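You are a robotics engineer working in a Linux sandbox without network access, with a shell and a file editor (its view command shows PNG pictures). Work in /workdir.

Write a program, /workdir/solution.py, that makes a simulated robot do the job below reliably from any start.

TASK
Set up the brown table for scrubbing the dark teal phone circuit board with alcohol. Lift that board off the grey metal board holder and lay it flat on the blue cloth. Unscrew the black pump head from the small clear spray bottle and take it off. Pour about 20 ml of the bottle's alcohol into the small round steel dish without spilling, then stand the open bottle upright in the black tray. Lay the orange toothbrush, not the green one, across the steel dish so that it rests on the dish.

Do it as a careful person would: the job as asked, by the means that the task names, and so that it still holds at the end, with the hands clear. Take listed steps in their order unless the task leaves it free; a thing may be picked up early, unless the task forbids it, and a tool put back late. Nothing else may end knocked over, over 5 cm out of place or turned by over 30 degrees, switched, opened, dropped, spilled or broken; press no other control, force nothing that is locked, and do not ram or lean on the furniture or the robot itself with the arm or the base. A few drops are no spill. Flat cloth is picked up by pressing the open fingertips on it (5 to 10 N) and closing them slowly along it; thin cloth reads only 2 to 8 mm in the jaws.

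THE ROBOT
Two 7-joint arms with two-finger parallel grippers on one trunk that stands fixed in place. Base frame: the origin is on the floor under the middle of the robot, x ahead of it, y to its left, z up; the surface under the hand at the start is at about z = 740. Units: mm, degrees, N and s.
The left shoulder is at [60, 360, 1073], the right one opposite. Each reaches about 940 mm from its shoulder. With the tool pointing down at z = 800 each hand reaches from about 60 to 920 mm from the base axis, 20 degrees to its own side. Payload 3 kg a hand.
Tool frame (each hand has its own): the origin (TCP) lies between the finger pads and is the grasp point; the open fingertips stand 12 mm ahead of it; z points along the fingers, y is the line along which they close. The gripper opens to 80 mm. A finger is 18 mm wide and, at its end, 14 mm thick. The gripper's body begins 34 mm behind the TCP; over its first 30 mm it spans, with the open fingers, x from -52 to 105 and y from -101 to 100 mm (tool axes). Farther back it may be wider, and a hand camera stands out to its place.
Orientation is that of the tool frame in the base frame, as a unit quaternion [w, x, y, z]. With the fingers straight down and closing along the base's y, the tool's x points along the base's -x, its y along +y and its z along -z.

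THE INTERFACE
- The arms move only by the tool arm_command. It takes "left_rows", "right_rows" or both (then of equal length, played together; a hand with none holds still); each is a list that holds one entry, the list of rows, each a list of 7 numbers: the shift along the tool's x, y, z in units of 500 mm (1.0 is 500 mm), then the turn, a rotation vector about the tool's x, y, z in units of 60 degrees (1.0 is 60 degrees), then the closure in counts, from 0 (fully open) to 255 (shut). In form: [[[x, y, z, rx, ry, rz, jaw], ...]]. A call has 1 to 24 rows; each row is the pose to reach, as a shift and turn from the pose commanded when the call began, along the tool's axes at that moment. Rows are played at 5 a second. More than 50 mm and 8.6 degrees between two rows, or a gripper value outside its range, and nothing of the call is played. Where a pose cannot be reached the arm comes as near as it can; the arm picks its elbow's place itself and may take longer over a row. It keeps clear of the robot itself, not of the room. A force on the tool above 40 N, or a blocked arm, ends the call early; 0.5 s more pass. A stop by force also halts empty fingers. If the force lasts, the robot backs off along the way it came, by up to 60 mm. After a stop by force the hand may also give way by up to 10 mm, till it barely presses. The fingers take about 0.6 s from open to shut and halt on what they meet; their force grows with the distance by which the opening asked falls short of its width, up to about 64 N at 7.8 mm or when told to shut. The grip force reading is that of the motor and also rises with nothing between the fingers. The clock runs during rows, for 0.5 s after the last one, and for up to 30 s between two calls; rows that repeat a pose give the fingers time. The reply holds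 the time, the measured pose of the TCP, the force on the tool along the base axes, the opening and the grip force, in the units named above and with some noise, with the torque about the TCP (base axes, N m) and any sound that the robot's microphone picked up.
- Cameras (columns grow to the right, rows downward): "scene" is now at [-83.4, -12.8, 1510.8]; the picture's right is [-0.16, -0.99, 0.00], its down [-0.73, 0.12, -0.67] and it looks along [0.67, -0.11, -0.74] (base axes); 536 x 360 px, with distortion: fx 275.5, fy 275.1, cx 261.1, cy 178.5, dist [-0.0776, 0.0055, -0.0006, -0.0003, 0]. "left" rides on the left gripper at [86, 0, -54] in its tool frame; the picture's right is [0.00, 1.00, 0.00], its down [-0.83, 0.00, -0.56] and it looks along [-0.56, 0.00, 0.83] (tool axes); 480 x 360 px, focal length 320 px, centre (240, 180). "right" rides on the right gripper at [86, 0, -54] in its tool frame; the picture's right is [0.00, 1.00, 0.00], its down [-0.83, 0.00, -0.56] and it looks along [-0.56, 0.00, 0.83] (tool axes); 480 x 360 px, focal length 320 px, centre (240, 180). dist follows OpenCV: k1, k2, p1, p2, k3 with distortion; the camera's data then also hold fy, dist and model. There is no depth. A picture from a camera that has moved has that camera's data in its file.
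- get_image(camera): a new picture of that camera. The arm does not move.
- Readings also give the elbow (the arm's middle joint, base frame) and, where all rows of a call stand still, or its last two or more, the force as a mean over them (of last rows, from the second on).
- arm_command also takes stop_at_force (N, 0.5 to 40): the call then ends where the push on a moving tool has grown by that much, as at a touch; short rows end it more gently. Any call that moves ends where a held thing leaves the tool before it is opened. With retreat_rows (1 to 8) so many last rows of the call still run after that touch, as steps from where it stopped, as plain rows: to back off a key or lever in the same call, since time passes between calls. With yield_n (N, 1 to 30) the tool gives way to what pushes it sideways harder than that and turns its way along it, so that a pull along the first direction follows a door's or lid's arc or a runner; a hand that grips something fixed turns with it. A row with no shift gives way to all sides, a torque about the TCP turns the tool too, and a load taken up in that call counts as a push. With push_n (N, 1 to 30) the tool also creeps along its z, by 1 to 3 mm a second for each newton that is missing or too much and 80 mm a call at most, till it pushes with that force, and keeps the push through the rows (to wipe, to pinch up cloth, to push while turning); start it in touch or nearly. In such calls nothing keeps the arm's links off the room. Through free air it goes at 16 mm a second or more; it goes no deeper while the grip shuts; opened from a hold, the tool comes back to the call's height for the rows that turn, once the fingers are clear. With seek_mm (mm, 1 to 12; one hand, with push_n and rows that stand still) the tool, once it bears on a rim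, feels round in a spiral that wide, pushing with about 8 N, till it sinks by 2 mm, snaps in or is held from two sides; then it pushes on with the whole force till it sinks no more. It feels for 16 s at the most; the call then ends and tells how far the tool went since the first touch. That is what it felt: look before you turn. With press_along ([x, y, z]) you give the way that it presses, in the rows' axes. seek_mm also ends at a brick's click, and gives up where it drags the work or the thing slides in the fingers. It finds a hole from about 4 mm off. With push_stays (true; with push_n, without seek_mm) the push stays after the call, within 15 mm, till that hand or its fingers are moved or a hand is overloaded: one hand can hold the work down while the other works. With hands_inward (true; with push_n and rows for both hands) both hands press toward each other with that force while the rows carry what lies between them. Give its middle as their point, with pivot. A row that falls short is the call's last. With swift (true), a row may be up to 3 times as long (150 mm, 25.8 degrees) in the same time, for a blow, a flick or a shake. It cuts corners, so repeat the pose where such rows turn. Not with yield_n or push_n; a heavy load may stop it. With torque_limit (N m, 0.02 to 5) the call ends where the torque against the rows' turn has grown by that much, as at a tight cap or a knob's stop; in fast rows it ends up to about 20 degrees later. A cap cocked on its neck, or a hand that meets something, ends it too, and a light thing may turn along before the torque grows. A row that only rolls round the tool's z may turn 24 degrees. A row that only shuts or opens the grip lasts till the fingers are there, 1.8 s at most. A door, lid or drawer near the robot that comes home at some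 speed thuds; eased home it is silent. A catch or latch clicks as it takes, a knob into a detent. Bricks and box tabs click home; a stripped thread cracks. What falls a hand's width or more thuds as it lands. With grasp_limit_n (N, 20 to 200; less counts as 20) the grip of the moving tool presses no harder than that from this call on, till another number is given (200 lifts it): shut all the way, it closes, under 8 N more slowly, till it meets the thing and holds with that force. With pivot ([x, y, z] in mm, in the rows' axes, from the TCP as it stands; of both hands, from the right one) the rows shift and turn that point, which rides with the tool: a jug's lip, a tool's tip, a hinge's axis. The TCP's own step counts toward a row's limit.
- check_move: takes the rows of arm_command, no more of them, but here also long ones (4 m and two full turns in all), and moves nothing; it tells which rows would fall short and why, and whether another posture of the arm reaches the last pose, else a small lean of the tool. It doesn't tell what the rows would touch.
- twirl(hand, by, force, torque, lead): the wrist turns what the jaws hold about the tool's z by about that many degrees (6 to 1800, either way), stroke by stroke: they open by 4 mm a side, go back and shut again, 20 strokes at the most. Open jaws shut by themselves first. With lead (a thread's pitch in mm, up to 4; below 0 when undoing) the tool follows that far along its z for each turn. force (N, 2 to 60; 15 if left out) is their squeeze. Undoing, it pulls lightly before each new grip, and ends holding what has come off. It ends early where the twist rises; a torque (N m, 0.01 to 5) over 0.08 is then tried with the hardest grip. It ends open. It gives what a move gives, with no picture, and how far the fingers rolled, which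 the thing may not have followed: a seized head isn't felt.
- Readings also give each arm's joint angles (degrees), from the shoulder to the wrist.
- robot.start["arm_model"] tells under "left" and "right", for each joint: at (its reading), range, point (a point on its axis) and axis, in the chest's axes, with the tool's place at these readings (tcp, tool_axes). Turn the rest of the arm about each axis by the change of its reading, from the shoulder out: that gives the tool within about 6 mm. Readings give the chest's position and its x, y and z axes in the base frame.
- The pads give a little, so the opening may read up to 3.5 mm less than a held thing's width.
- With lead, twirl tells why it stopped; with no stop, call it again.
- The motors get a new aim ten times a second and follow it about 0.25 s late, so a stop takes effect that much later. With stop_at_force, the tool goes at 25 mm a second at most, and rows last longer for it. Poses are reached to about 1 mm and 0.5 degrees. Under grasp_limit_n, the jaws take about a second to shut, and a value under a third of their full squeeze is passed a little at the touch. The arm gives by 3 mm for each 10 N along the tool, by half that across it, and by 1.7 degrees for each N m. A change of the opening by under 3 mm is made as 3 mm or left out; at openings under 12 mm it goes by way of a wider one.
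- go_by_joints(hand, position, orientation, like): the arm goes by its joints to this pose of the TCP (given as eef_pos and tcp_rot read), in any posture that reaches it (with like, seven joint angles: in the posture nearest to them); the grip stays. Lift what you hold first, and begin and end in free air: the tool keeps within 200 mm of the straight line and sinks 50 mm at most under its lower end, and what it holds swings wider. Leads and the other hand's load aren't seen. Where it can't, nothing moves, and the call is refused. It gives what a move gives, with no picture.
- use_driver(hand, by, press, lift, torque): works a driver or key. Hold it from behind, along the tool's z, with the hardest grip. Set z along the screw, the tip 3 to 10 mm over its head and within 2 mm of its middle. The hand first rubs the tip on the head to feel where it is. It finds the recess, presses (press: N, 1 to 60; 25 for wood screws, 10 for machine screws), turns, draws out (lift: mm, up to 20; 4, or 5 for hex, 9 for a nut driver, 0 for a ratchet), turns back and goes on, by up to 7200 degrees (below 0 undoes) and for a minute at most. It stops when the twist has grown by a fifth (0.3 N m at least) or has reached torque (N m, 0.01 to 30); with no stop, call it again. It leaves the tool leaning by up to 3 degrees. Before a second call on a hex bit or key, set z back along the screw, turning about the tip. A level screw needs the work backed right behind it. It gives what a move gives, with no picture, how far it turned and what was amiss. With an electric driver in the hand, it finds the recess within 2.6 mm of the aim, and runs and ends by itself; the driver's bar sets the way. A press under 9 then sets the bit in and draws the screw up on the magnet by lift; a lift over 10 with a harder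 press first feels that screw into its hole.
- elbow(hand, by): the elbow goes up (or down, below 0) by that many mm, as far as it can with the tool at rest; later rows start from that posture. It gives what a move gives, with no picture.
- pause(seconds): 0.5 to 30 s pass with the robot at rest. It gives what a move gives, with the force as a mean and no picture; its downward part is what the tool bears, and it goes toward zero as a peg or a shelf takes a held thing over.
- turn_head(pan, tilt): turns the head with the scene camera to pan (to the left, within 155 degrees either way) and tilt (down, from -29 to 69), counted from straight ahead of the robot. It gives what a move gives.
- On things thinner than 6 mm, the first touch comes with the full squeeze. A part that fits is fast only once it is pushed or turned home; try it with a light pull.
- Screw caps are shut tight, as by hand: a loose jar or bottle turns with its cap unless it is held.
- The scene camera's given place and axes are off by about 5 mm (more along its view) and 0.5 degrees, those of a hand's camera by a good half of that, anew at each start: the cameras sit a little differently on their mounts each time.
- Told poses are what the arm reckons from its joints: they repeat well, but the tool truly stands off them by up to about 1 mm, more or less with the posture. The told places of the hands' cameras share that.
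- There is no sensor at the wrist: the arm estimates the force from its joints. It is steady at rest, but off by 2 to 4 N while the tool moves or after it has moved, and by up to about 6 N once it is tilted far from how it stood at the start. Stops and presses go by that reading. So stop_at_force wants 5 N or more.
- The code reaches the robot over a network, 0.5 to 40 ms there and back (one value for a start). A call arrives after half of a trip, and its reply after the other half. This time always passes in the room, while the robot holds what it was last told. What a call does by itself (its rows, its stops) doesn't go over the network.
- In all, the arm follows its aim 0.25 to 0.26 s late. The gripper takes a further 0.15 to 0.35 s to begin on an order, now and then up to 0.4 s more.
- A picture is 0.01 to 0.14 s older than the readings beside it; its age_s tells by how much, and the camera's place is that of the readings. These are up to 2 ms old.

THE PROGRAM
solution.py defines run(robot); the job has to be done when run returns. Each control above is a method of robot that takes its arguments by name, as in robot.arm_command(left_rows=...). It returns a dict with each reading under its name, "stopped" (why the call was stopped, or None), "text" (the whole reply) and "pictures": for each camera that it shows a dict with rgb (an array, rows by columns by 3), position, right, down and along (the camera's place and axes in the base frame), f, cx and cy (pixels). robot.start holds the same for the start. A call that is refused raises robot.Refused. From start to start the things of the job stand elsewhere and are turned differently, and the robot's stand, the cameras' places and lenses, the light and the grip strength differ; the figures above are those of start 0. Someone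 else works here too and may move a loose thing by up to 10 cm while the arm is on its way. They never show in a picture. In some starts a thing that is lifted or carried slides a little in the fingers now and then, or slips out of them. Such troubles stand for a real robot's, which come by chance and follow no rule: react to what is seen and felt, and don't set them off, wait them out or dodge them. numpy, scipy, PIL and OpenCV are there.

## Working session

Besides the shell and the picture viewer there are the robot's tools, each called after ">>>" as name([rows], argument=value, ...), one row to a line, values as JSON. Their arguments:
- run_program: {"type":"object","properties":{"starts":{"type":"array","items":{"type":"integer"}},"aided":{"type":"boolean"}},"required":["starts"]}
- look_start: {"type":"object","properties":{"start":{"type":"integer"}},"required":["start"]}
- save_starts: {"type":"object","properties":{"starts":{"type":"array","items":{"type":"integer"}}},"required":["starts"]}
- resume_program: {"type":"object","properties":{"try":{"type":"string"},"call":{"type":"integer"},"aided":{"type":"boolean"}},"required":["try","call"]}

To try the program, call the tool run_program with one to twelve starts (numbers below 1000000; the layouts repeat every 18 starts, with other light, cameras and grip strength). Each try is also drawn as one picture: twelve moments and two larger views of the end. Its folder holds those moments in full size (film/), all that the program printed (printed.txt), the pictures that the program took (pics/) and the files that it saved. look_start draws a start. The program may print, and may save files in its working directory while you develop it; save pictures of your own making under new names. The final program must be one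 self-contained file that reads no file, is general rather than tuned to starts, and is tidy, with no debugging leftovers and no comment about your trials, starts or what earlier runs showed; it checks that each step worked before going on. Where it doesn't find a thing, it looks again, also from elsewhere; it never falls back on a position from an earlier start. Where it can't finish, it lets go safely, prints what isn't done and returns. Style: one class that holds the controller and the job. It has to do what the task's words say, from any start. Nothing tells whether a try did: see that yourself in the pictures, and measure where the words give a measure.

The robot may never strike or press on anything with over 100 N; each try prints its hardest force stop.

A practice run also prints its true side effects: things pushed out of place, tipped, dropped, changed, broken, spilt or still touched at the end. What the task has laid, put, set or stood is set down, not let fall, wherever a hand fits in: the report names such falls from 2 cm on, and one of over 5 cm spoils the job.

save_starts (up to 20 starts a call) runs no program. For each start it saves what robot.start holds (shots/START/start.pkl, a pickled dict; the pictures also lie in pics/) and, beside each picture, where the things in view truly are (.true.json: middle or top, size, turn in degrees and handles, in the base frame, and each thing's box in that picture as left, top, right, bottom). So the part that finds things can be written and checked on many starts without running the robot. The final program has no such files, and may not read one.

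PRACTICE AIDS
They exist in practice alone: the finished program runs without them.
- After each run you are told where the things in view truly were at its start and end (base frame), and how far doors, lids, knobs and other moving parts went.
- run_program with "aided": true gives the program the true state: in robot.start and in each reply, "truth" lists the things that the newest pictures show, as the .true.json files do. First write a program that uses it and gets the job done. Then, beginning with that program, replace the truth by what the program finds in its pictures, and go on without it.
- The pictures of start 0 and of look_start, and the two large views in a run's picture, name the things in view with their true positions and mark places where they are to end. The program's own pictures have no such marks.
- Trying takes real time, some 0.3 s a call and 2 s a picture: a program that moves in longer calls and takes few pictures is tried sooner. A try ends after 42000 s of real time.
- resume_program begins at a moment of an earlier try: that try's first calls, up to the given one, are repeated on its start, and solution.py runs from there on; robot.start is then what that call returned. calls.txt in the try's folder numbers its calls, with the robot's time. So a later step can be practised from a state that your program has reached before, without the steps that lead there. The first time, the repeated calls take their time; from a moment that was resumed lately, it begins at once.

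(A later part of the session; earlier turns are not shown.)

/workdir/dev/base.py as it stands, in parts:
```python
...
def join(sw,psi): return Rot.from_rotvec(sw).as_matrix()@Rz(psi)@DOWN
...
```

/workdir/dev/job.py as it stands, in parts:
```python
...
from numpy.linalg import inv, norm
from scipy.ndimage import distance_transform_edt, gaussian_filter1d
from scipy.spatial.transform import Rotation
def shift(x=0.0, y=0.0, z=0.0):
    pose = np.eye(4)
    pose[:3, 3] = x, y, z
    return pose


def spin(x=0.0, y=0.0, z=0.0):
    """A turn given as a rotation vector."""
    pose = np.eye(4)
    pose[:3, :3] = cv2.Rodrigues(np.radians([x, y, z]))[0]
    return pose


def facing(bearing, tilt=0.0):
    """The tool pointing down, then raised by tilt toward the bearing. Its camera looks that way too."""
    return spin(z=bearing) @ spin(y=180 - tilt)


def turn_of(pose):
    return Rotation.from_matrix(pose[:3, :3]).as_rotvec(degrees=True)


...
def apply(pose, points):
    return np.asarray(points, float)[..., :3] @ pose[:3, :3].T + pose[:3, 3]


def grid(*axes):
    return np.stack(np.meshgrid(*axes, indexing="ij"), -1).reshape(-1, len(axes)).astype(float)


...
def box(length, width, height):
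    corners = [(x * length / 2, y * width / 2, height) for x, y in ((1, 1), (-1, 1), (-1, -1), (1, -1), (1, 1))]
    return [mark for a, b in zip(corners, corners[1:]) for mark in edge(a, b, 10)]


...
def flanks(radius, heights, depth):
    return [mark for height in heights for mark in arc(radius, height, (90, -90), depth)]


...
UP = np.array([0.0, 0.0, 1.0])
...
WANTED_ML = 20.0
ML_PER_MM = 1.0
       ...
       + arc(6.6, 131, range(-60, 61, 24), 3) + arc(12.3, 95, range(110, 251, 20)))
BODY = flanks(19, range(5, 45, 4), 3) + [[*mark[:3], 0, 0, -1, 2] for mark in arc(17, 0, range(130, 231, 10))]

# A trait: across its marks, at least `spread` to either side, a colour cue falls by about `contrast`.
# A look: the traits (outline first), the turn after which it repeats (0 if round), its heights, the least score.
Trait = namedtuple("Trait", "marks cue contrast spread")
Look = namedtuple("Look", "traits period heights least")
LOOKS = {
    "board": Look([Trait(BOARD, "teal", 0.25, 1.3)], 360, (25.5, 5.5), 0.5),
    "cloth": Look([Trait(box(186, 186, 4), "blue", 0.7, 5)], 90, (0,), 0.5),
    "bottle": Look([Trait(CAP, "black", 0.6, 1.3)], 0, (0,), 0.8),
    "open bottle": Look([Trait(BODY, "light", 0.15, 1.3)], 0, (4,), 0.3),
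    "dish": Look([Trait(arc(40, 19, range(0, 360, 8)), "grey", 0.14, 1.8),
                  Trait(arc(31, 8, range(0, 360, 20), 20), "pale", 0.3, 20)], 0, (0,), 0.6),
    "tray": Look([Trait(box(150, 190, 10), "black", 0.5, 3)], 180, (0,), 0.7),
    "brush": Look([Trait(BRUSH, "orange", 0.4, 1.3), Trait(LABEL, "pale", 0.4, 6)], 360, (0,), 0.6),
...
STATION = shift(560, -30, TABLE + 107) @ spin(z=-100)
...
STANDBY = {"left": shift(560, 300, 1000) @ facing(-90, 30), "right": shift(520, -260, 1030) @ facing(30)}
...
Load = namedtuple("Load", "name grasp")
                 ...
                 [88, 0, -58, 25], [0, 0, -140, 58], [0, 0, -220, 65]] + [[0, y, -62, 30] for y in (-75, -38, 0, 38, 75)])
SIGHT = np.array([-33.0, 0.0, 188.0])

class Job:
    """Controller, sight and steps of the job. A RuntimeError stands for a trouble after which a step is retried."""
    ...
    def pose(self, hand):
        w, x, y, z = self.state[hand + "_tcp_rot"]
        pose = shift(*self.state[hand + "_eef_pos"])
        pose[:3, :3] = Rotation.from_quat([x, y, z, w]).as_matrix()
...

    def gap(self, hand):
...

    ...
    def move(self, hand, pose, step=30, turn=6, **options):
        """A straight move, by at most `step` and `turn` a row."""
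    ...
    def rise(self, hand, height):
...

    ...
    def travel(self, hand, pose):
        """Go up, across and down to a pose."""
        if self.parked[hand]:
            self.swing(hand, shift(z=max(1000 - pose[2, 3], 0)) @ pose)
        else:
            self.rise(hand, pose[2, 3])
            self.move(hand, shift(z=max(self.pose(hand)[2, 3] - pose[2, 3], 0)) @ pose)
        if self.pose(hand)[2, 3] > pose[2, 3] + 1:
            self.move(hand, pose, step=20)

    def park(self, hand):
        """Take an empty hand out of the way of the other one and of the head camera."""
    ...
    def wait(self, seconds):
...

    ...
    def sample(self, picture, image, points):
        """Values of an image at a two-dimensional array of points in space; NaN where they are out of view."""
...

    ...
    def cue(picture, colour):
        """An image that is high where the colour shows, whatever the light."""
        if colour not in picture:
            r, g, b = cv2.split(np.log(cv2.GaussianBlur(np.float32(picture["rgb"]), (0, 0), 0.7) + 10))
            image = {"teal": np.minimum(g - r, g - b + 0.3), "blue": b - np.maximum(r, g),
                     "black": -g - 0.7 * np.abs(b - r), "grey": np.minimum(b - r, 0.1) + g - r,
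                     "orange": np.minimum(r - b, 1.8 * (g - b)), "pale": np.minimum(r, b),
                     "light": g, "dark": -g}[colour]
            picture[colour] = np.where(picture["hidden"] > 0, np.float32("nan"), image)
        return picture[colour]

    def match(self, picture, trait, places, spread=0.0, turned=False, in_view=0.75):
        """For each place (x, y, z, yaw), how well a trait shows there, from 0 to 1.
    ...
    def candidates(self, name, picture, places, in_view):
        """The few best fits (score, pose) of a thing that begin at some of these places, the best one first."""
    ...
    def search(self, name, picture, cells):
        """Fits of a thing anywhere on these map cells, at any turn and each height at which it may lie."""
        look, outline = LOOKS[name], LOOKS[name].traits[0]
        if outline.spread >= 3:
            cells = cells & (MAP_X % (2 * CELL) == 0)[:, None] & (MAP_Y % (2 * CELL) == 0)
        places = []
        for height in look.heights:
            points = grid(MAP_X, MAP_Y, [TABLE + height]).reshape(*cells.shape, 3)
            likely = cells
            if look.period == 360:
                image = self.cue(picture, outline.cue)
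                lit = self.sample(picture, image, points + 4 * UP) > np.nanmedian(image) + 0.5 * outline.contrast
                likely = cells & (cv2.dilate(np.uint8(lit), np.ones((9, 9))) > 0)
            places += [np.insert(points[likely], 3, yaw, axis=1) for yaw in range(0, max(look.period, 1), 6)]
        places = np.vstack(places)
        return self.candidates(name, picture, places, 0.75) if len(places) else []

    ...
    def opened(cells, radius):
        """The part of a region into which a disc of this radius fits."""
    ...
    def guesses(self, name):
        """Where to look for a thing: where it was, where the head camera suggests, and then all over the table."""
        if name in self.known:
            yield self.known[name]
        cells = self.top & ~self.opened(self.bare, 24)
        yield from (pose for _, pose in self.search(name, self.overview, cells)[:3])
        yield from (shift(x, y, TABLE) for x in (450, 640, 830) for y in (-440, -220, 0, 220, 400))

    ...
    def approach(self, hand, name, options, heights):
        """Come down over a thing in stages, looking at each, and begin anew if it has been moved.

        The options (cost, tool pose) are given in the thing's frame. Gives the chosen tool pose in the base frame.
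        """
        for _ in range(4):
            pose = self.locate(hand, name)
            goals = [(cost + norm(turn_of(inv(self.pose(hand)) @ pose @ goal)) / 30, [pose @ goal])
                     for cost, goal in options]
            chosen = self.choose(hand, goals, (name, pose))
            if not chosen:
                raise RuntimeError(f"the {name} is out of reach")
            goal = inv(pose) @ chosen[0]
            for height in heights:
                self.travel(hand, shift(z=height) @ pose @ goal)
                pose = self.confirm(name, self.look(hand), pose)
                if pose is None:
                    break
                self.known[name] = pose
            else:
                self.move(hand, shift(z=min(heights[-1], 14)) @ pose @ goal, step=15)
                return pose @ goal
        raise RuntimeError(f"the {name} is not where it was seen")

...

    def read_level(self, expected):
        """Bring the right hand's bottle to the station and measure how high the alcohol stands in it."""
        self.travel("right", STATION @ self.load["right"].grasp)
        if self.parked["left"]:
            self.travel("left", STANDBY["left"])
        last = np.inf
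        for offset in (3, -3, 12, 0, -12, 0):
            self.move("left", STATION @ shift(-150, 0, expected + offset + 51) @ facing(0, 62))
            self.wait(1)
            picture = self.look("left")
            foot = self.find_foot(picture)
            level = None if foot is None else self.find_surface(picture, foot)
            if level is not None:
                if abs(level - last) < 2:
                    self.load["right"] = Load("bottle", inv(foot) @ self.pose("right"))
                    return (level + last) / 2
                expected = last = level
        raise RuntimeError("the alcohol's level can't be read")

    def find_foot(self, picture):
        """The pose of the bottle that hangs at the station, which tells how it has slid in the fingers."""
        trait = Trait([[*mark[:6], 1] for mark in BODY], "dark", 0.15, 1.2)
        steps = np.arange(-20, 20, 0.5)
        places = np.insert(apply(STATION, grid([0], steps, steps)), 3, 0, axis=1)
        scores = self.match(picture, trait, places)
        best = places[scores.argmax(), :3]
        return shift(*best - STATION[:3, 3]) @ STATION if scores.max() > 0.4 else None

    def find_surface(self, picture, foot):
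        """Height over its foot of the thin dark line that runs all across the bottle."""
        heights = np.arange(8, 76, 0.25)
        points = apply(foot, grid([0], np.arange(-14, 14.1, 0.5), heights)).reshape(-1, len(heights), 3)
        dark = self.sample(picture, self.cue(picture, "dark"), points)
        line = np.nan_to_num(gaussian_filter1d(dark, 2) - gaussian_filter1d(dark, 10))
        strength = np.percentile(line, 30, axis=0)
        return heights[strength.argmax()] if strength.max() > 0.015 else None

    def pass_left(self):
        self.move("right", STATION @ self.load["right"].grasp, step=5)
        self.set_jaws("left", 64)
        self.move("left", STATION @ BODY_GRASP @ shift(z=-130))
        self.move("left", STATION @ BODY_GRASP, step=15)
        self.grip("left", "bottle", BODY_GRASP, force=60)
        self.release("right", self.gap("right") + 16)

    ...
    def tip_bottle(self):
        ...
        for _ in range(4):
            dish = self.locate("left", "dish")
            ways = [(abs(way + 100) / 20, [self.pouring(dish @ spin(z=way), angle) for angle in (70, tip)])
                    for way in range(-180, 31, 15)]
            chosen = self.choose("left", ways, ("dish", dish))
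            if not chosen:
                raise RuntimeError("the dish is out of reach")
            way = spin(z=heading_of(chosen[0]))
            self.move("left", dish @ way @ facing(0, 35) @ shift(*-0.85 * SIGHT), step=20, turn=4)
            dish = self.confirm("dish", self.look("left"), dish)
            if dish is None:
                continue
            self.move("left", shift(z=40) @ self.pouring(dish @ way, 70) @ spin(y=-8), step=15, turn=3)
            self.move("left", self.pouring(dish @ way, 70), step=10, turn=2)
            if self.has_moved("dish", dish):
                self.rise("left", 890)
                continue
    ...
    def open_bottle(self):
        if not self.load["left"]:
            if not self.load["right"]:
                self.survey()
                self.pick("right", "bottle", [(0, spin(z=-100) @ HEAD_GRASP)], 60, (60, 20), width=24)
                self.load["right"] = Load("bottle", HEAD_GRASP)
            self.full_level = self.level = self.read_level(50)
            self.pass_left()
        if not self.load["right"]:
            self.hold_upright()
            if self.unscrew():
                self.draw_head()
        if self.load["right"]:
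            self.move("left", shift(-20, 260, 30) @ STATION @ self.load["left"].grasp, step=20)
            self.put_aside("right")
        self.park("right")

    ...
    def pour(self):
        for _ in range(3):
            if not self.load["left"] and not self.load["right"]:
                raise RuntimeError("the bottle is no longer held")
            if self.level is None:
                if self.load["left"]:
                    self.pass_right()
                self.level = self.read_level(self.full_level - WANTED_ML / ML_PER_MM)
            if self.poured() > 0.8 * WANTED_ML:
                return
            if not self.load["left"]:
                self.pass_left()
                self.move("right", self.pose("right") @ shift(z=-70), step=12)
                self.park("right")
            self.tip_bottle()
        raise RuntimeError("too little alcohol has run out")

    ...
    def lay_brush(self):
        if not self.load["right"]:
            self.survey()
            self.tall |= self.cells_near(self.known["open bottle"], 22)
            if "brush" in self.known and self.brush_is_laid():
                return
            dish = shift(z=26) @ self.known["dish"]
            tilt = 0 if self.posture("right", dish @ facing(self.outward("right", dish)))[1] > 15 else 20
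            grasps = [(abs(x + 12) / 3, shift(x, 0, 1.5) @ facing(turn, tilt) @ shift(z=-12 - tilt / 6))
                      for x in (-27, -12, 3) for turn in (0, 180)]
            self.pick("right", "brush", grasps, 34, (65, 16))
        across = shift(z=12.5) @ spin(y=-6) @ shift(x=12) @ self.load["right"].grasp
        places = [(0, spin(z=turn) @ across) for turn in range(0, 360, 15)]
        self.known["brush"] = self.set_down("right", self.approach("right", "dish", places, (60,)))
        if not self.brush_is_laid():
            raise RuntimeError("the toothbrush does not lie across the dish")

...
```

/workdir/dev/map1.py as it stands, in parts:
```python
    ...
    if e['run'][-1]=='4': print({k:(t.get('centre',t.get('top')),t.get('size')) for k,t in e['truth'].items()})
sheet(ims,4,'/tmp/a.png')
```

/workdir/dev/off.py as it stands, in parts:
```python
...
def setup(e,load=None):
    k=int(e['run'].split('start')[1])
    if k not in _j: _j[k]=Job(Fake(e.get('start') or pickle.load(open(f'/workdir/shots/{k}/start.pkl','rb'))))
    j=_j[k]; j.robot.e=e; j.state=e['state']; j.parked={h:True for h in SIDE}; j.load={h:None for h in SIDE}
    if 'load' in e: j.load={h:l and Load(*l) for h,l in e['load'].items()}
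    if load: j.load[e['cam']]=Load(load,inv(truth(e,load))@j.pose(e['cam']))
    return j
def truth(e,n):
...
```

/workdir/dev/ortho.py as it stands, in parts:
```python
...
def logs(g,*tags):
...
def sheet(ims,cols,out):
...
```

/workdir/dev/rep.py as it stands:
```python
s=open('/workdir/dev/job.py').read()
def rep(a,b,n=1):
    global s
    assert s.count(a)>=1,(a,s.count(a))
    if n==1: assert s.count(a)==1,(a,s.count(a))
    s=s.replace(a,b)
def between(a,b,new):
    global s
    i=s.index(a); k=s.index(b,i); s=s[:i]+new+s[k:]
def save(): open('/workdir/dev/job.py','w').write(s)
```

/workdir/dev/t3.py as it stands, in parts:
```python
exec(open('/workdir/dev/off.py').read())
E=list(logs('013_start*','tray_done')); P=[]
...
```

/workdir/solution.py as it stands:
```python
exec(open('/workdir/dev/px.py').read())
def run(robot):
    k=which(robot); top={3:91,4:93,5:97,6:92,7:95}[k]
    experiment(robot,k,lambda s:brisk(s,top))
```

```bash
cd /workdir/dev; python3 - <<'EOF'
exec(open('/workdir/dev/rep.py').read())
rep('Look([Trait(BODY, "light", 0.15, 1.3)], 0, (4,), 0.3)','Look([Trait(flanks(19, range(3, 40, 3), 3), "warm", 0.1, 1.5)], 0, (4,), 0.5)')
rep('"light": g, "dark"','"warm": r - b, "dark"')
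rep("BODY = flanks(19, range(5, 45, 4), 3) + [[*mark[:3], 0, 0, -1, 2]","BODY = flanks(19, range(5, 45, 4), 1) + [[*mark[:3], 0, 0, -1, 1]")
rep('Trait([[*mark[:6], 1] for mark in BODY], "dark"','Trait(BODY, "dark"')
rep("cells = self.top & ~self.opened(self.bare, 24)\n","cells = self.top & ~self.opened(self.bare, 24) if LOOKS[name].period else self.top\n")
rep("SIGHT = np.array([-33.0, 0.0, 188.0])","SIGHT = np.array([-58.0, 0.0, 222.0])")
rep("shift(*-0.85 * SIGHT)","shift(28, 0, -160)")
rep("self.candidates(name, picture, places, 0.75)","self.candidates(name, picture, places, 0.65)")
rep('"black", 0.5, 3)], 180, (0,), 0.7)','"black", 0.5, 3)], 180, (0,), 0.6)')
rep("self.move(hand, shift(z=min(heights[-1], 14)) @ pose @ goal, step=15)","self.travel(hand, shift(z=14) @ pose @ goal)")
rep('self.approach("right", "dish", places, (60,))','self.approach("right", "dish", places, ())')
rep('''            self.rise(hand, pose[2, 3])
            self.move(hand, shift(z=max(self.pose(hand)[2, 3] - pose[2, 3], 0)) @ pose)
        if self.pose(hand)[2, 3] > pose[2, 3] + 1:
            self.move(hand, pose, step=20)
''','''            self.rise(hand, pose[2, 3])
            over = shift(z=self.pose(hand)[2, 3] - pose[2, 3]) @ pose
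            if not np.allclose(over, self.pose(hand), rtol=0, atol=[0.05, 0.05, 0.05, 5]):
                self.move(hand, over)
        self.move(hand, pose, step=20)
''')
save()
EOF
cat > hook.py <<'EOF'


# ---- development hook
import pickle, sys, time
_NAME={'board':'phone mainboard','cloth':'microfibre cloth','bottle':'small spray bottle','open bottle':'small spray bottle','dish':'steel parts dish','tray':'black board tray','brush':'toothbrush','pump head':'spray pump head'}
_DZ={'board':.5,'cloth':3,'bottle':52,'open bottle':52,'dish':9,'tray':4,'brush':8,'pump head':60}
class Dev(Job):
    def __init__(s,robot):
        s.truth={}; s.log=[]; s.lines=[]; s.tag=''; s.rel={}; s.seen={}; s.worst={}; s.trace=[]; super().__init__(robot)
    def __setattr__(s,k,v):
        object.__setattr__(s,k,v)
        if k=='state':
            s.trace.append({a:b for a,b in v.items() if a not in('pictures','truth','arm_model')})
            st=v.get('stopped')
            if st and 'as much as was asked' not in st and 'come off' not in st: s.say('STOP '+st[:150],True)
    def say(s,t,loud=False):
        t=f"[{s.state['t']:.0f}] {t}"; s.lines.append(t)
        if loud: print(t)
    def tp(s,n):
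        t=s.truth.get(_NAME[n])
        if t: return shift(*t.get('centre',t.get('top')))@spin(z=t.get('yaw') or 0)@shift(z=-_DZ[n])
    def look(s,camera):
        real=s.robot; box={}
        class P:
            def get_image(_,camera): box['r']=real.get_image(camera=camera); return box['r']
        s.robot=P()
        try: pic=super().look(camera)
        finally: s.robot=real
        for t in box['r'].get('truth') or []:
            if t['name']=='toothbrush' and t['centre'][0]>780 and t['centre'][1]>200: continue
            s.truth[t['name']]=t
            for n in ('board','bottle','pump head','brush','dish','tray','cloth'):
                if _NAME[n]!=t['name']: continue
                c=np.array(t.get('centre',t.get('top')),float); h=[h for h,l in s.load.items() if l and l.name==n]
                if h:
                    d=apply(s.load[h[0]].grasp@inv(s.pose(h[0])),c)-[0,0,_DZ[n]]; s.seen.pop(n,None)
                    if norm(d)>3: s.say(f"inhand {n} {h[0]} off {np.round(d).astype(int).tolist()} tilt {t.get('tilt')}",True)
                elif n!='pump head':
                    if n in s.seen and norm(c-s.seen[n])>4: s.say(f"MOVED {n} {np.int_(c-s.seen[n]).tolist()}",True)
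                    s.seen[n]=c
        f=sys._getframe(1); s.tag=f.f_code.co_name+':'+str(f.f_locals.get('name',''))
        s.log.append(dict(tag=s.tag,cam=camera,pic=box['r']['pictures'][camera],state=s.trace[-1],truth=dict(s.truth),load={h:l and tuple(l) for h,l in s.load.items()}))
        s.say(f"look {len(s.log)-1} {camera} {s.tag} L{np.int_(s.pose('left')[:3,3])} R{np.int_(s.pose('right')[:3,3])}")
        return pic
    def accept(s,name,fits):
        r=Job.accept(name,fits); t=s.tp(name); txt='none'
        if fits:
            txt=f"{fits[0][0]:.2f} at {np.int_(fits[0][1][:3,3])}"
            if t is not None: txt+=f" err {np.round((fits[0][1]-t)[:3,3]).astype(int).tolist()}"
            if r is not None: s.worst[name]=min(s.worst.get(name,1),fits[0][0])
        bad=r is None or (t is not None and s.log[-1]['cam']!='scene' and norm((r-t)[:2,3])>(12 if name in('cloth','tray','open bottle') or s.known.get('brush') is not None and name=='brush' else 4))
        s.say(f"  {name} #{len(s.log)-1} {'ok' if r is not None else 'REJ'} {txt}",bad); return r
    def find_foot(s,p):
        r=super().find_foot(p); t=s.tp('bottle')
        s.say(f"  foot {None if r is None else np.round((inv(STATION)@r)[1:3,3],1)} true {None if t is None else np.round((inv(STATION)@t)[:3,3],1)}",r is None); return r
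    def find_surface(s,p,f):
        r=super().find_surface(p,f); s.say(f"  level {r}",r is None); return r
    def play(s,hand,poses,**o):
        n=sys._getframe(1).f_code.co_name
        try: return super().play(hand,poses,**o)
        finally:
            m=inv(poses[-1])@s.pose(hand); s.say(f"    {hand[0]} {sys._getframe(2).f_code.co_name} {np.int_(poses[-1][:3,3])} e{norm(m[:3,3]):.1f}/{norm(turn_of(m)):.1f} j{np.int_(s.state[hand+'_joint angles'])} g{s.gap(hand)} {'touch' if s.state['stopped'] else ''}")
            if n=='tip_bottle' and len(poses)>2 and np.allclose(poses[-1],poses[-2]):
                s.tips=getattr(s,'tips',[])+[round(90+float(np.degrees(np.arcsin(s.pose('left')[2,0]))),1)]
    def set_down(s,hand,pose):
        n=s.load[hand].name; r=super().set_down(hand,pose); s.seen.pop(n,None); return r
    def run(s):
        try: super().run()
        finally:
            print('# t',s.state['t'],'levels',s.full_level,s.level,'tips',getattr(s,'tips',None),'least',{k[:4]:round(float(v),2) for k,v in s.worst.items()})
            open('trace.txt','w').write('\n'.join(s.lines)+'\n')
            if s.log: s.log[0]['start']=s.robot.start
            pickle.dump(s.log,open('log.pkl','wb')); pickle.dump(s.trace,open('states.pkl','wb'))
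def run(robot):
    Dev(robot).run()
EOF
cat > mk.sh <<'EOF'
#!/bin/sh
cd /workdir; cat dev/job.py dev/hook.py $1 > solution.py; python3 -m pyflakes dev/job.py 2>/dev/null; python3 -c "import ast;ast.parse(open('solution.py').read())"
EOF
chmod +x mk.sh; ./mk.sh; sed -i "s/if k not in _j: _j\[k\]=Job(Fake(e.get('start') or pickle.load(open(f'\/workdir\/shots\/{k}\/start.pkl','rb'))))/if k not in _j: _j[k]=Job(Fake(pickle.load(open(f'\/workdir\/runs\/{e[\"run\"]}\/log.pkl','rb'))[0].get('start') or pickle.load(open(f'\/workdir\/shots\/{k}\/start.pkl','rb'))))/" off.py; grep -n "_j\[k\]=" off.py
```

```text
14:    if k not in _j: _j[k]=Job(Fake(pickle.load(open(f'/workdir/runs/{e["run"]}/log.pkl','rb'))[0].get('start') or pickle.load(open(f'/workdir/shots/{k}/start.pkl','rb'))))
```

>>> run_program(starts=[8], aided=true)

```text
start 8: the program ran to its end; ended at 425 s after 274 calls; force stops 0; side effects: none; picture: runs/019_start8/film.png
truly, at the start (base frame, mm): phone mainboard middle [532.0, 300.0, 766.0], turned -90.0 degrees; microfibre cloth middle [753.0, -2.0, 743.0], its own corners [[655.0, 91.0, 743.0], [659.0, -95.0, 743.0], [845.0, -92.0, 743.0], [841.0, 93.0, 743.0]], 100% lying open; small spray bottle middle [511.0, -50.0, 792.0], turned -90.0 degrees; steel parts dish middle [523.0, 73.0, 749.0], turned -29.0 degrees; black board tray top [556.0, -290.0, 744.0], turned -108.0 degrees; toothbrush middle [621.0, -28.0, 748.0], turned -100.0 degrees; spray button middle [511.0, -50.0, 865.0], slid to -0.0 (shut 0.0, open 4.0); spray pump head middle [511.0, -50.0, 800.0], turned -90.0 degrees; right holder jaw middle [532.0, 271.0, 757.0], slid to 0.0 (shut -4.0, open 16.0); chip clamp lever middle [480.0, 283.0, 757.0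], turned to 0.0 degrees (shut 0.0, open 80.0); left holder jaw middle [532.0, 329.0, 757.0], slid to 0.0 (shut -4.0, open 16.0); circuit board holder middle [512.0, 300.0, 752.0], turned -90.0 degrees; chip clamp slider middle [484.0, 345.0, 757.0], slid to 0.0 (shut 0.0, open 20.0); holder screw knob middle [532.0, 343.0, 751.0], turned to 0.0 degrees (shut -480.0, open 1920.0); board tray middle [556.0, -290.0, 747.0], turned -108.0 degrees; cotton swab middle [738.0, 379.0, 742.0], turned -138.0 degrees
truly, at the end (base frame, mm): phone mainboard middle [758.0, -5.0, 747.0], turned -61.0 degrees; microfibre cloth middle [754.0, -1.0, 743.0], its own corners [[658.0, 89.0, 743.0], [659.0, -92.0, 743.0], [843.0, -90.0, 743.0], [843.0, 95.0, 743.0]], 100% lying open; small spray bottle middle [673.0, -160.0, 792.0], turned -166.0 degrees; steel parts dish middle [523.0, 73.0, 749.0], turned -29.0 degrees; black board tray top [556.0, -290.0, 744.0], turned -108.0 degrees; toothbrush middle [621.0, -28.0, 748.0], turned -100.0 degrees; chip clamp slider middle [484.0, 345.0, 757.0], slid to 0.0 (shut 0.0, open 20.0); holder screw knob middle [532.0, 343.0, 751.0], turned to 0.0 degrees (shut -480.0, open 1920.0); left holder jaw middle [532.0, 329.0, 757.0], slid to 0.0 (shut -4.0, open 16.0); circuit board holder middle [512.0, 300.0, 752.0], turned -90.0 degrees; right holder jaw middle [532.0, 271.0, 757.0], slid to 0.0 (shut -4.0, open 16.0); board tray middle [556.0, -290.0, 747.0], turned -108.0 degrees
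truly, parts that move: spray button slides from 0 (shut) to 4 (open) mm: -0 at the start, -0 to -0 on the way, -0 at the end; right holder jaw slides from -4 (shut) to 16 (open) mm: 0 at the start, 0 to 0 on the way, 0 at the end; chip clamp lever turns from 0 (shut) to 80 (open) degrees: 0 at the start, 0 to 0 on the way, 0 at the end; left holder jaw slides from -4 (shut) to 16 (open) mm: 0 at the start, 0 to 0 on the way, 0 at the end; chip clamp slider slides from 0 (shut) to 20 (open) mm: 0 at the start, 0 to 0 on the way, 0 at the end; holder screw knob turns from -480 (shut) to 1920 (open) degrees: 0 at the start, 0 to 0 on the way, 0 at the end; cleaner lid turns from 0 (shut) to 105 (open) degrees: -0 at the start, -0 to -0 on the way, -0 at the end
[190] inhand bottle left off [0, 0, -4] tilt 55
[190]   dish #13 ok 0.95 at [524  77 740] err [1, 4, 0]
[192] inhand bottle left off [-1, -1, -5] tilt 55
[195] inhand bottle left off [0, 0, -4] tilt 70
[231] inhand bottle right off [1, 1, -4] tilt 1
[233] inhand bottle right off [1, 1, -4] tilt 1
[236] inhand bottle right off [1, 1, -5] tilt 1
[238] inhand bottle right off [1, 1, -5] tilt 1
[240] inhand bottle right off [1, 1, -5] tilt 1
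[243] inhand bottle right off [1, 1, -5] tilt 1
[266] inhand bottle left off [-1, 0, -8] tilt 55
[268] inhand bottle left off [-1, 0, -8] tilt 55
[268]   dish #23 ok 0.93 at [525  76 740] err [3, 4, 0]
[271] inhand bottle left off [0, 0, -8] tilt 70
[305] inhand bottle right off [1, 0, -9] tilt 0
[305]   level None
[308] inhand bottle right off [1, 0, -9] tilt 0
[310] inhand bottle right off [1, 0, -9] tilt 0
[312] inhand bottle right off [1, 0, -9] tilt 0
[312]   level None
[315] inhand bottle right off [1, 0, -9] tilt 0
[317] inhand bottle right off [1, 0, -9] tilt 0
Trouble: the alcohol's level can't be read.
[332] inhand bottle right off [0, 0, -8] tilt 0
[334] inhand bottle right off [0, 0, -8] tilt 0
[334]   level None
[337] inhand bottle right off [0, 0, -8] tilt 0
[339] inhand bottle right off [0, 0, -8] tilt 0
[339]   level None
[341] inhand bottle right off [0, 0, -8] tilt 0
[344] inhand bottle right off [0, 0, -8] tilt 0
[344]   level None
Trouble: the alcohol's level can't be read.
[359] inhand bottle right off [1, 0, -9] tilt 0
[361] inhand bottle right off [1, 0, -9] tilt 0
[361]   level None
[364] inhand bottle right off [1, 0, -9] tilt 0
[366] inhand bottle right off [1, 0, -9] tilt 0
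[366]   level None
[368] inhand bottle right off [1, 0, -9] tilt 0
[370] inhand bottle right off [1, 0, -9] tilt 0
[370]   level None
Trouble: the alcohol's level can't be read.
[385] inhand bottle right off [0, 0, -9] tilt 0
[388] inhand bottle right off [0, 0, -9] tilt 0
[390] inhand bottle right off [0, 0, -9] tilt 0
[393] inhand bottle right off [0, 0, -9] tilt 0
[393]   level None
[395] inhand bottle right off [1, 0, -9] tilt 0
[397] inhand bottle right off [0, 0, -9] tilt 0
Trouble: the alcohol's level can't be read.
Not done: pouring the alcohol; standing the bottle in the tray; laying the toothbrush across the dish.
# t 425.3 levels 40.5 None tips [96.1, 103.2] least {'boar': 0.75, 'clot': 0.82, 'bott': 0.87, 'dish': 0.86}
```

```bash
cd /workdir/dev; grep -E "level|foot" ../runs/019_start8/trace.txt | grep -v "^\[.*    [lr] " | head -48; python3 - <<'EOF'
exec(open('/workdir/dev/off.py').read())
ims=[]
for e in list(logs('019_start8','read_level:'))[:11]:
    j=setup(e); p=j.look('left'); T=shift(*truth(e,'bottle')[:3,3])@spin(z=-100)
    ys,hs=np.arange(26,-26,-.33),np.arange(90,-12,-.2)
    P=apply(T,grid([0],ys,hs)).reshape(len(ys),len(hs),3).transpose(1,0,2)
    o=np.uint8(np.clip((np.nan_to_num(j.sample(p,np.float32(p['rgb']),P))-60)*1.7,0,255)).copy()
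    for h in range(0,90,10): cv2.putText(o,f'-{h}',(0,int((90-h)/.2)+3),0,.3,(255,0,0))
    ims.append(o)
sheet(ims,11,'/tmp/a.png')
EOF
```

```text
[79] look 11 left read_level: L[585 118 950] R[559 -29 950]
[79]   foot [0.5 6. ] true [-1.2  0.8  1. ]
[79]   level 40.0
[81] look 12 left read_level: L[585 117 935] R[559 -29 950]
[81]   foot [1.  5.5] true [-1.2  0.8  1. ]
[81]   level 41.0
[231] look 16 left read_level: L[586 117 922] R[559 -29 923]
[231]   foot [0. 0.] true [ 0.  0. -4.]
[231]   level 16.5
[233] look 17 left read_level: L[585 117 910] R[559 -29 923]
[233]   foot [ 0.5 -4.5] true [ 0.  0. -4.]
[233]   level 21.25
[236] look 18 left read_level: L[585 117 931] R[559 -29 923]
[236]   foot [0.5 0. ] true [ 0.  0. -5.]
[236]   level 17.75
[238] look 19 left read_level: L[585 118 916] R[559 -29 923]
[238]   foot [ 0.5 -4.5] true [ 0.  0. -5.]
[238]   level 20.75
[240] look 20 left read_level: L[586 117 906] R[559 -29 923]
[240]   foot [ 0.5 15. ] true [ 0.  0. -5.]
[240]   level 75.75
[243] look 21 left read_level: L[586 117 973] R[559 -29 923]
[243]   foot [0.5 3.5] true [ 0.  0. -5.]
[243]   level 75.75
[305] look 25 left read_level: L[586 118 920] R[559 -29 922]
[305]   foot [ 1.  -4.5] true [ 1.   0.2 -9. ]
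[305]   level None
[308] look 26 left read_level: L[585 116 916] R[559 -29 922]
[308]   foot [ 0.5 -8.5] true [ 1.   0.2 -9. ]
[308]   level 8.75
[310] look 27 left read_level: L[586 118 918] R[559 -29 922]
[310]   foot [ 0.5 -4.5] true [ 1.   0.2 -9. ]
[310]   level 68.0
[312] look 28 left read_level: L[585 117 966] R[559 -29 922]
[312]   foot [ 1.  -2.5] true [ 1.   0.2 -9. ]
[312]   level None
[315] look 29 left read_level: L[585 117 954] R[559 -29 922]
[315]   foot [ 0.5 -2.5] true [ 1.   0.2 -9. ]
[315]   level 75.75
[317] look 30 left read_level: L[586 117 973] R[559 -29 922]
[317]   foot [0.  7.5] true [ 1.   0.2 -9. ]
[317]   level 72.25
[332] look 31 left read_level: L[586 118 920] R[560 -29 923]
[332]   foot [ 1.  -3.5] true [-0.2  1.  -8. ]
[332]   level 68.25
[334] look 32 left read_level: L[586 118 962] R[560 -29 923]
[334]   foot [ 1.  -1.5] true [-0.2  1.  -8. ]
[334]   level None
```

View /tmp/a.png

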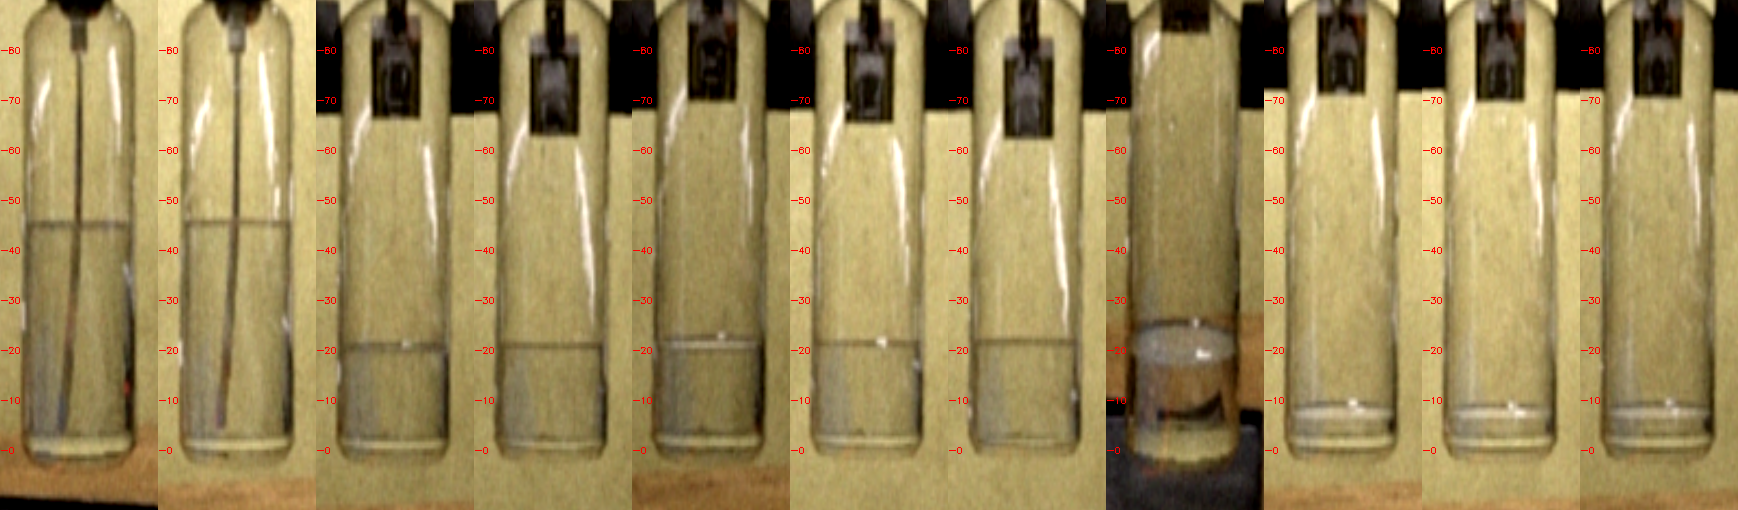

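```bash
cd /workdir/dev; python3 - <<'EOF'
exec(open('/workdir/dev/rep.py').read())
between("    def read_level(","    def pass_left",'''    def read_level(self, expected):
        """Bring the right hand's bottle to the station and measure how high the alcohol stands in it."""
        self.travel("right", STATION @ self.load["right"].grasp)
        if self.parked["left"]:
            self.travel("left", STANDBY["left"])
        levels = []
        for offset in (0, -6, 4, -10, -3):
            self.move("left", STATION @ shift(-150, 0, np.clip(expected, 24, 48) + offset + 51) @ facing(0, 62))
            self.wait(1)
            picture = self.look("left")
            foot = self.find_foot(picture)
            level = None if foot is None else self.find_surface(picture, foot)
            if level is None:
                continue
            for other in levels:
                if abs(level - other) < 1.6:
                    self.load["right"] = Load("bottle", inv(foot) @ self.pose("right"))
                    return (level + other) / 2
            levels.append(level)
            expected = level
        raise RuntimeError("the alcohol's level can't be read")

    def thin_lines(self, picture, pose, heights, way):
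        """How strongly a thin dark (way 1) or bright (way -1) line runs across the bottle at each height."""
        points = apply(pose, grid([0], np.arange(-12, 12.1, 0.5), heights)).reshape(-1, len(heights), 3)
        line, above, below = (way * np.median(self.sample(picture, self.cue(picture, "dark"), points + z * UP), axis=0)
                              for z in (0, 1.9, -1.9))
        return np.nan_to_num(line - np.maximum(above, below))

    def find_foot(self, picture):
        """The pose of the bottle that hangs at the station, by its dark flanks and the bright band of its bottom."""
        steps = np.arange(-20, 20, 0.25)
        places = np.insert(apply(STATION, grid([0], steps, [0])), 3, 0, axis=1)
        scores = self.match(picture, Trait(flanks(19, range(10, 56, 3), 1), "dark", 0.15, 1.2), places)
        axis = STATION @ shift(y=steps[scores.argmax()])
        band = self.thin_lines(picture, axis, steps + 1.5, -1)
        if scores.max() < 0.5 or band.max() < 0.03:
            return None
        lowest = steps[np.argmax(band > 0.5 * band.max())]
        return axis @ shift(z=steps[(band * (steps < lowest + 2)).argmax()])

    def find_surface(self, picture, foot):
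        heights = np.arange(7, 72, 0.25)
        line = self.thin_lines(picture, foot, heights, 1)
        return heights[line.argmax()] if line.max() > 0.03 else None

''')
between("BODY = flanks","\n# A trait","")
rep("from scipy.ndimage import distance_transform_edt, gaussian_filter1d","from scipy.ndimage import distance_transform_edt")
rep("self.read_level(50)","self.read_level(48)")
rep("0.8 * WANTED_ML","0.85 * WANTED_ML")
save()
EOF
cat > t4.py <<'EOF'
exec(open('/workdir/dev/off.py').read())
def lev(runs,*tags,n=99):
  last=None
  for e in list(logs(runs,*tags))[:n]:
    j=setup(e); p=j.look('left'); T=truth(e,'bottle'); f=j.find_foot(p)
    F=f if f is not None else shift(*T[:3,3])@spin(z=-100)
    hs=np.arange(7,72,.25); l=j.thin_lines(p,F,hs,1); h=hs[l.argmax()]; b=j.thin_lines(p,F,np.arange(-15,15,.25)+1.5,-1)
    print(('' if last==e['run'] else '\n'+e['run']),'None' if f is None else '%.1f,%.1f'%tuple((inv(f)@T)[1:3,3]),f'b{b[60]:.2f}/{b[:50].max():.2f} L{h:.1f}({l.max():.2f}/{l[abs(hs-h)>4].max():.2f})',end=' |'); last=e['run']
if __name__=='__main__':
    lev('019_start8','read_level:',n=13); lev('014*,015*,016*,017*','level1'); lev('013*','level0')
EOF
python3 t4.py
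```

```text
019_start8 0.1,1.0 b0.18/0.03 L45.8(0.12/0.01) | 0.1,0.5 b0.16/0.04 L46.0(0.12/0.02) | -0.2,0.2 b0.14/0.02 L20.5(0.09/0.04) | -0.5,0.2 b0.07/0.01 L66.2(0.10/0.10) | -0.2,-0.2 b0.19/0.03 L71.8(0.09/0.07) | -0.5,-0.5 b0.10/0.01 L20.8(0.07/0.03) | None b-0.02/0.01 L21.2(0.11/0.09) | -0.5,1.8 b0.07/0.01 L8.8(0.24/0.17) | -0.6,0.0 b0.15/0.02 L9.8(0.10/0.00) | -0.3,0.0 b0.14/0.01 L9.0(0.08/0.01) | -0.3,-0.2 b0.15/0.01 L9.2(0.08/0.01) | -0.6,1.2 b0.09/0.01 L13.5(0.08/0.03) | -0.3,0.5 b0.10/0.02 L13.2(0.06/0.03) |
014_start3 0.5,-1.0 b0.08/0.00 L13.2(0.12/0.10) |
015_start5 0.0,-1.5 b0.13/0.00 L19.0(0.10/0.02) |
016_start3 0.2,-1.5 b0.17/0.01 L34.8(0.13/0.09) |
017_start4 -1.4,-1.8 b0.18/0.02 L30.2(0.13/0.08) |
013_start2 None b0.00/0.00 L47.0(0.13/0.00) | None b0.00/0.00 L48.2(0.14/0.00) |
013_start3 None b0.00/0.00 L55.2(0.18/0.01) | 0.9,-1.5 b0.21/0.00 L54.5(0.12/0.01) |
013_start4 None b0.00/0.00 L53.2(0.13/0.01) | None b0.00/0.00 L53.8(0.13/0.01) |
013_start5 None b0.00/0.00 L44.0(0.11/0.00) | None b0.00/0.00 L44.5(0.15/0.01) |
013_start6 None b0.00/0.00 L55.2(0.14/0.01) | None b0.00/0.00 L56.2(0.12/0.01) |
013_start7 None b0.00/0.00 L43.8(0.15/0.00) | None b0.00/0.00 L44.2(0.17/0.01) |
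```

```bash
cd /workdir/dev; python3 - <<'EOF'
exec(open('/workdir/dev/rep.py').read())
rep("def read_level(self, expected):","def read_level(self, expected, highest):")
rep("self.find_surface(picture, foot)\n","self.find_surface(picture, foot, highest)\n")
rep('''    def find_surface(self, picture, foot):
        heights = np.arange(7, 72, 0.25)''','''    def find_surface(self, picture, foot, highest):
        heights = np.arange(7, highest, 0.25)''')
rep("self.read_level(48)","self.read_level(48, 76)")
rep("self.read_level(self.full_level - WANTED_ML / ML_PER_MM)","self.read_level(self.full_level - WANTED_ML / ML_PER_MM, min(self.full_level + 3, 59))")
save()
EOF
sed -i 's/def find_surface(s,p,f):/def find_surface(s,p,f,h):/; s/super().find_surface(p,f)/super().find_surface(p,f,h)/' hook.py
python3 - <<'EOF'
h=open('/workdir/dev/hook.py').read()
h=h.replace("""if norm(d)>3: s.say(""","""o=s.rel.get((n,h[0]),np.zeros(3))
                    if norm(d-o)>3: s.rel[n,h[0]]=d; s.say(""").replace("                    o=s.rel","                    o=s.rel")
open('/workdir/dev/hook.py','w').write(h)
EOF
./mk.sh; grep -E "^\[[0-9]+\]     [lr] " ../runs/019_start8/trace.txt | head -75 | cut -c1-110
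```

```text
[11]     l travel [481 320 967] e0.4/0.4 j[  5 -12   0 149   0  42   5] g64.0 
[15]     l travel [531 309 967] e0.5/0.5 j[  13   -3  -11  140   19   44 -101] g64.0 
[17]     l travel [531 309 824] e0.8/0.3 j[  12   16   -6  140   38   27 -118] g64.0 
[18]     l travel [532 308 788] e0.6/0.5 j[   9   22   -3  138   43   23 -124] g64.0 
[20]     l lower [532 308 774] e0.7/0.2 j[   9   24   -2  137   44   22 -125] g64.0 
[24]     l pick [532 307 799] e0.4/0.0 j[  10   20   -4  138   41   25 -122] g49.1 
[26]     l rise [532 308 939] e1.2/0.1 j[  11    0   -9  140   22   41 -105] g49.1 
[29]     l travel [745 122 940] e0.9/0.3 j[ 20  37  -5  85  21  55 -86] g49.1 
[30]     l travel [745 122 939] e0.4/0.2 j[ 20  37  -5  85  21  55 -86] g49.1 
[32]     l travel [750   9 939] e0.8/0.3 j[ 35  43 -12  78  22  48 -46] g49.1 
[33]     l travel [750   9 846] e1.2/0.3 j[ 33  51  -9  78  24  40 -47] g49.1 
[34]     l travel [751   2 846] e0.5/0.4 j[ 33  51  -9  76  24  41 -48] g49.1 
[36]     l travel [751   2 770] e1.0/0.2 j[ 31  60  -7  73  24  35 -49] g49.1 
[39]     l lower [751   2 756] e0.8/0.2 j[ 31  62  -6  72  24  35 -49] g49.1 
[43]     l set_down [744  15 815] e1.9/0.0 j[ 31  52  -7  80  23  37 -50] g65.1 
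[45]     l rise [744  16 970] e1.3/0.1 j[ 33  38 -11  80  20  50 -46] g65.1 
[46]     l travel [726  44 971] e0.4/0.4 j[ 36  40 -15  75  10  65 -40] g65.1 
[47]     l travel [726  44 970] e0.8/0.5 j[ 36  40 -15  74  11  66 -40] g65.1 
[48]     l travel [726  45 962] e0.5/0.3 j[ 36  41 -15  75  11  65 -40] g65.1 
[49]     l rise [ 726   45 1000] e1.1/0.2 j[ 35  39 -15  72  10  69 -40] g65.1 
[58]     r travel [441 -40 962] e0.5/0.1 j[ 36   0   3 135   0  43  40] g59.9 
[59]     r travel [508 -50 961] e0.6/0.5 j[ 33   7   0 126   0  46  43] g59.9 
[60]     r travel [508 -50 903] e0.8/0.4 j[ 37  13  -2 128   0  38  44] g59.9 
[61]     r travel [510 -50 863] e0.6/0.4 j[ 36  18  -2 128   1  33  43] g59.9 
[62]     r travel [509 -50 857] e0.4/0.6 j[ 36  19  -1 128   2  32  43] g59.9 
[64]     r lower [509 -50 843] e0.6/0.4 j[ 36  21  -2 128   1  30  44] g59.9 
[68]     r pick [510 -50 867] e0.7/0.0 j[ 36  18  -2 128   0  33  43] g24.0 
[70]     r rise [509 -50 950] e0.6/0.1 j[ 36   8  -2 126   0  44  44] g24.0 
[71]     r travel [560 -30 950] e1.0/0.2 j[ 35  16  -2 115   0  48  42] g24.0 
[72]     r travel [560 -30 950] e0.8/0.4 j[ 35  16  -2 115   1  47  42] g24.0 
[75]     l travel [ 560  300 1000] e0.4/0.2 j[   0    0   -1  132   37   55 -114] g65.1 
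[77]     l read_level [586 117 951] e0.8/0.2 j[   2   20    7  119   68   67 -135] g65.1 
[80]     l read_level [586 117 935] e0.7/0.2 j[   2   21    7  119   69   66 -136] g65.1 
[82]     r pass_left [558 -29 945] e0.2/0.1 j[ 35  17  -2 115   1  47  42] g24.0 
[85]     l pass_left [582  98 885] e0.9/0.1 j[  -3   40   10  111   81   87 -151] g65.1 
[87]     l pass_left [560 -30 885] e0.8/0.2 j[   4   42   17  110   91   76 -152] g65.1 
[90]     l hold_upright [560 -30 885] e0.7/0.3 j[   4   42   17  110   91   76 -152] g36.7 
[91]     r unscrew [560 -30 950] e0.6/0.5 j[ 35  16  -2 115   0  48  43] g40.2 
[132]     r unscrew [558 -29 955] e0.2/0.1 j[   0   19   35  114  -14   50 -186] g24.0 
[135]     r rise [ 558  -29 1040] e0.7/0.2 j[  -2   12   38  109   -9   60 -190] g44.0 
[146]     r draw_head [ 560 -230 1030] e0.6/0.6 j[ -4  -2  19 127   0  54  74] g44.0 
[150]     r draw_head [ 586 -177  955] e1.2/0.2 j[-20  32  18 115  72  89  34] g44.0 
[153]     r draw_head [560 -30 955] e1.3/0.5 j[-10  32  26 117  84  77  32] g44.0 
[157]     r draw_head [560 -30 970] e0.5/0.3 j[-10  30  26 118  85  77  34] g24.3 
[159]     r draw_head [ 560  -30 1070] e1.3/0.2 j[-12  17  28 120  87  80  43] g24.3 
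[160]     r draw_head [ 580 -148 1070] e0.9/0.3 j[-20  17  22 119  78  91  44] g24.3 
[164]     l open_bottle [540 230 915] e0.2/0.3 j[ -15   32    6  121   70   96 -153] g36.2 
[169]     r travel [ 460  -80 1070] e0.8/0.4 j[ -9 -13  42 129  10  61  56] g24.3 
[173]     r travel [460 -80 773] e1.6/0.4 j[  3  29  26 135 -36  21  91] g24.3 
[175]     r lower [460 -80 753] e0.7/0.4 j[  5  32  23 134 -39  19  93] g24.3 
[178]     r set_down [459 -80 813] e0.9/0.0 j[ -2  23  33 138 -30  25  86] g40.2 
[180]     r rise [ 459  -80 1000] e1.7/0.1 j[-12  -7  46 135   6  49  59] g40.2 
[182]     r park [ 460 -250 1000] e1.5/0.2 j[-16 -20  32 148  14  49  34] g40.2 
[188]     l tip_bottle [539 229 915] e0.7/0.3 j[   1    8    4  134   47   50 -128] g36.2 
[189]     l travel [542 258 914] e0.4/0.1 j[   0    9    3  133   45   52 -130] g36.2 
[190]     l travel [542 258 888] e0.7/0.3 j[   0   12    3  133   46   49 -132] g36.2 
[192]     l tip_bottle [581 176 855] e0.7/0.3 j[   6   26    5  116   37   56 -136] g36.2 
[194]     l tip_bottle [570 156 813] e0.9/0.4 j[  10   29    5  119   36   44 -133] g36.2 
[195]     l tip_bottle [570 156 773] e1.2/0.5 j[  15   33    3  120   31   34 -129] g36.2 
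[198]     l pour [570 155 778] e1.0/0.3 j[  41   32  -17  126    7   23 -100] g36.2 
[199]     l pour [570 156 773] e0.7/0.4 j[  15   33    3  120   31   35 -128] g36.2 
[204]     l tip_bottle [571 155 863] e1.1/0.3 j[   3   26    8  116   40   58 -136] g36.2 
[204]     l rise [571 156 885] e0.7/0.0 j[   3   24    8  116   39   60 -135] g36.2 
[207]     l hold_upright [560 -30 885] e0.3/0.3 j[  14   28   17  114   61   38 -120] g36.2 
[210]     l hold_upright [560 -30 885] e0.8/0.3 j[  -4   45   27  110   86   70 -152] g36.2 
[214]     r travel [ 520 -260 1030] e0.5/0.3 j[ 11 -10   1 136   0  53 -17] g56.2 
[218]     r pass_right [ 554  -59 1016] e0.6/0.3 j[ 22   3   6 127  32  37 -75] g56.2 
[221]     r pass_right [560 -30 923] e0.9/0.4 j[ 23  15   9 125  38  26 -80] g56.2 
[227]     l pass_right [584 107 885] e0.6/0.2 j[ -13   42   20  112   76   82 -150] g64.3 
[228]     r travel [560 -30 923] e1.2/0.3 j[ 23  15   9 126  38  26 -81] g36.2 
[229]     l read_level [586 117 921] e1.0/0.2 j[  -6   24   16  119   66   63 -136] g64.3 
[232]     l read_level [586 117 911] e1.3/0.2 j[  -5   25   16  119   66   62 -137] g64.3 
[234]     l read_level [586 117 931] e0.4/0.3 j[  -6   23   17  119   66   64 -136] g64.3 
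[236]     l read_level [586 117 915] e0.5/0.7 j[  -6   25   17  118   66   63 -137] g64.3 
[239]     l read_level [586 117 906] e0.7/0.3 j[  -6   26   17  118   66   62 -138] g64.3 
```

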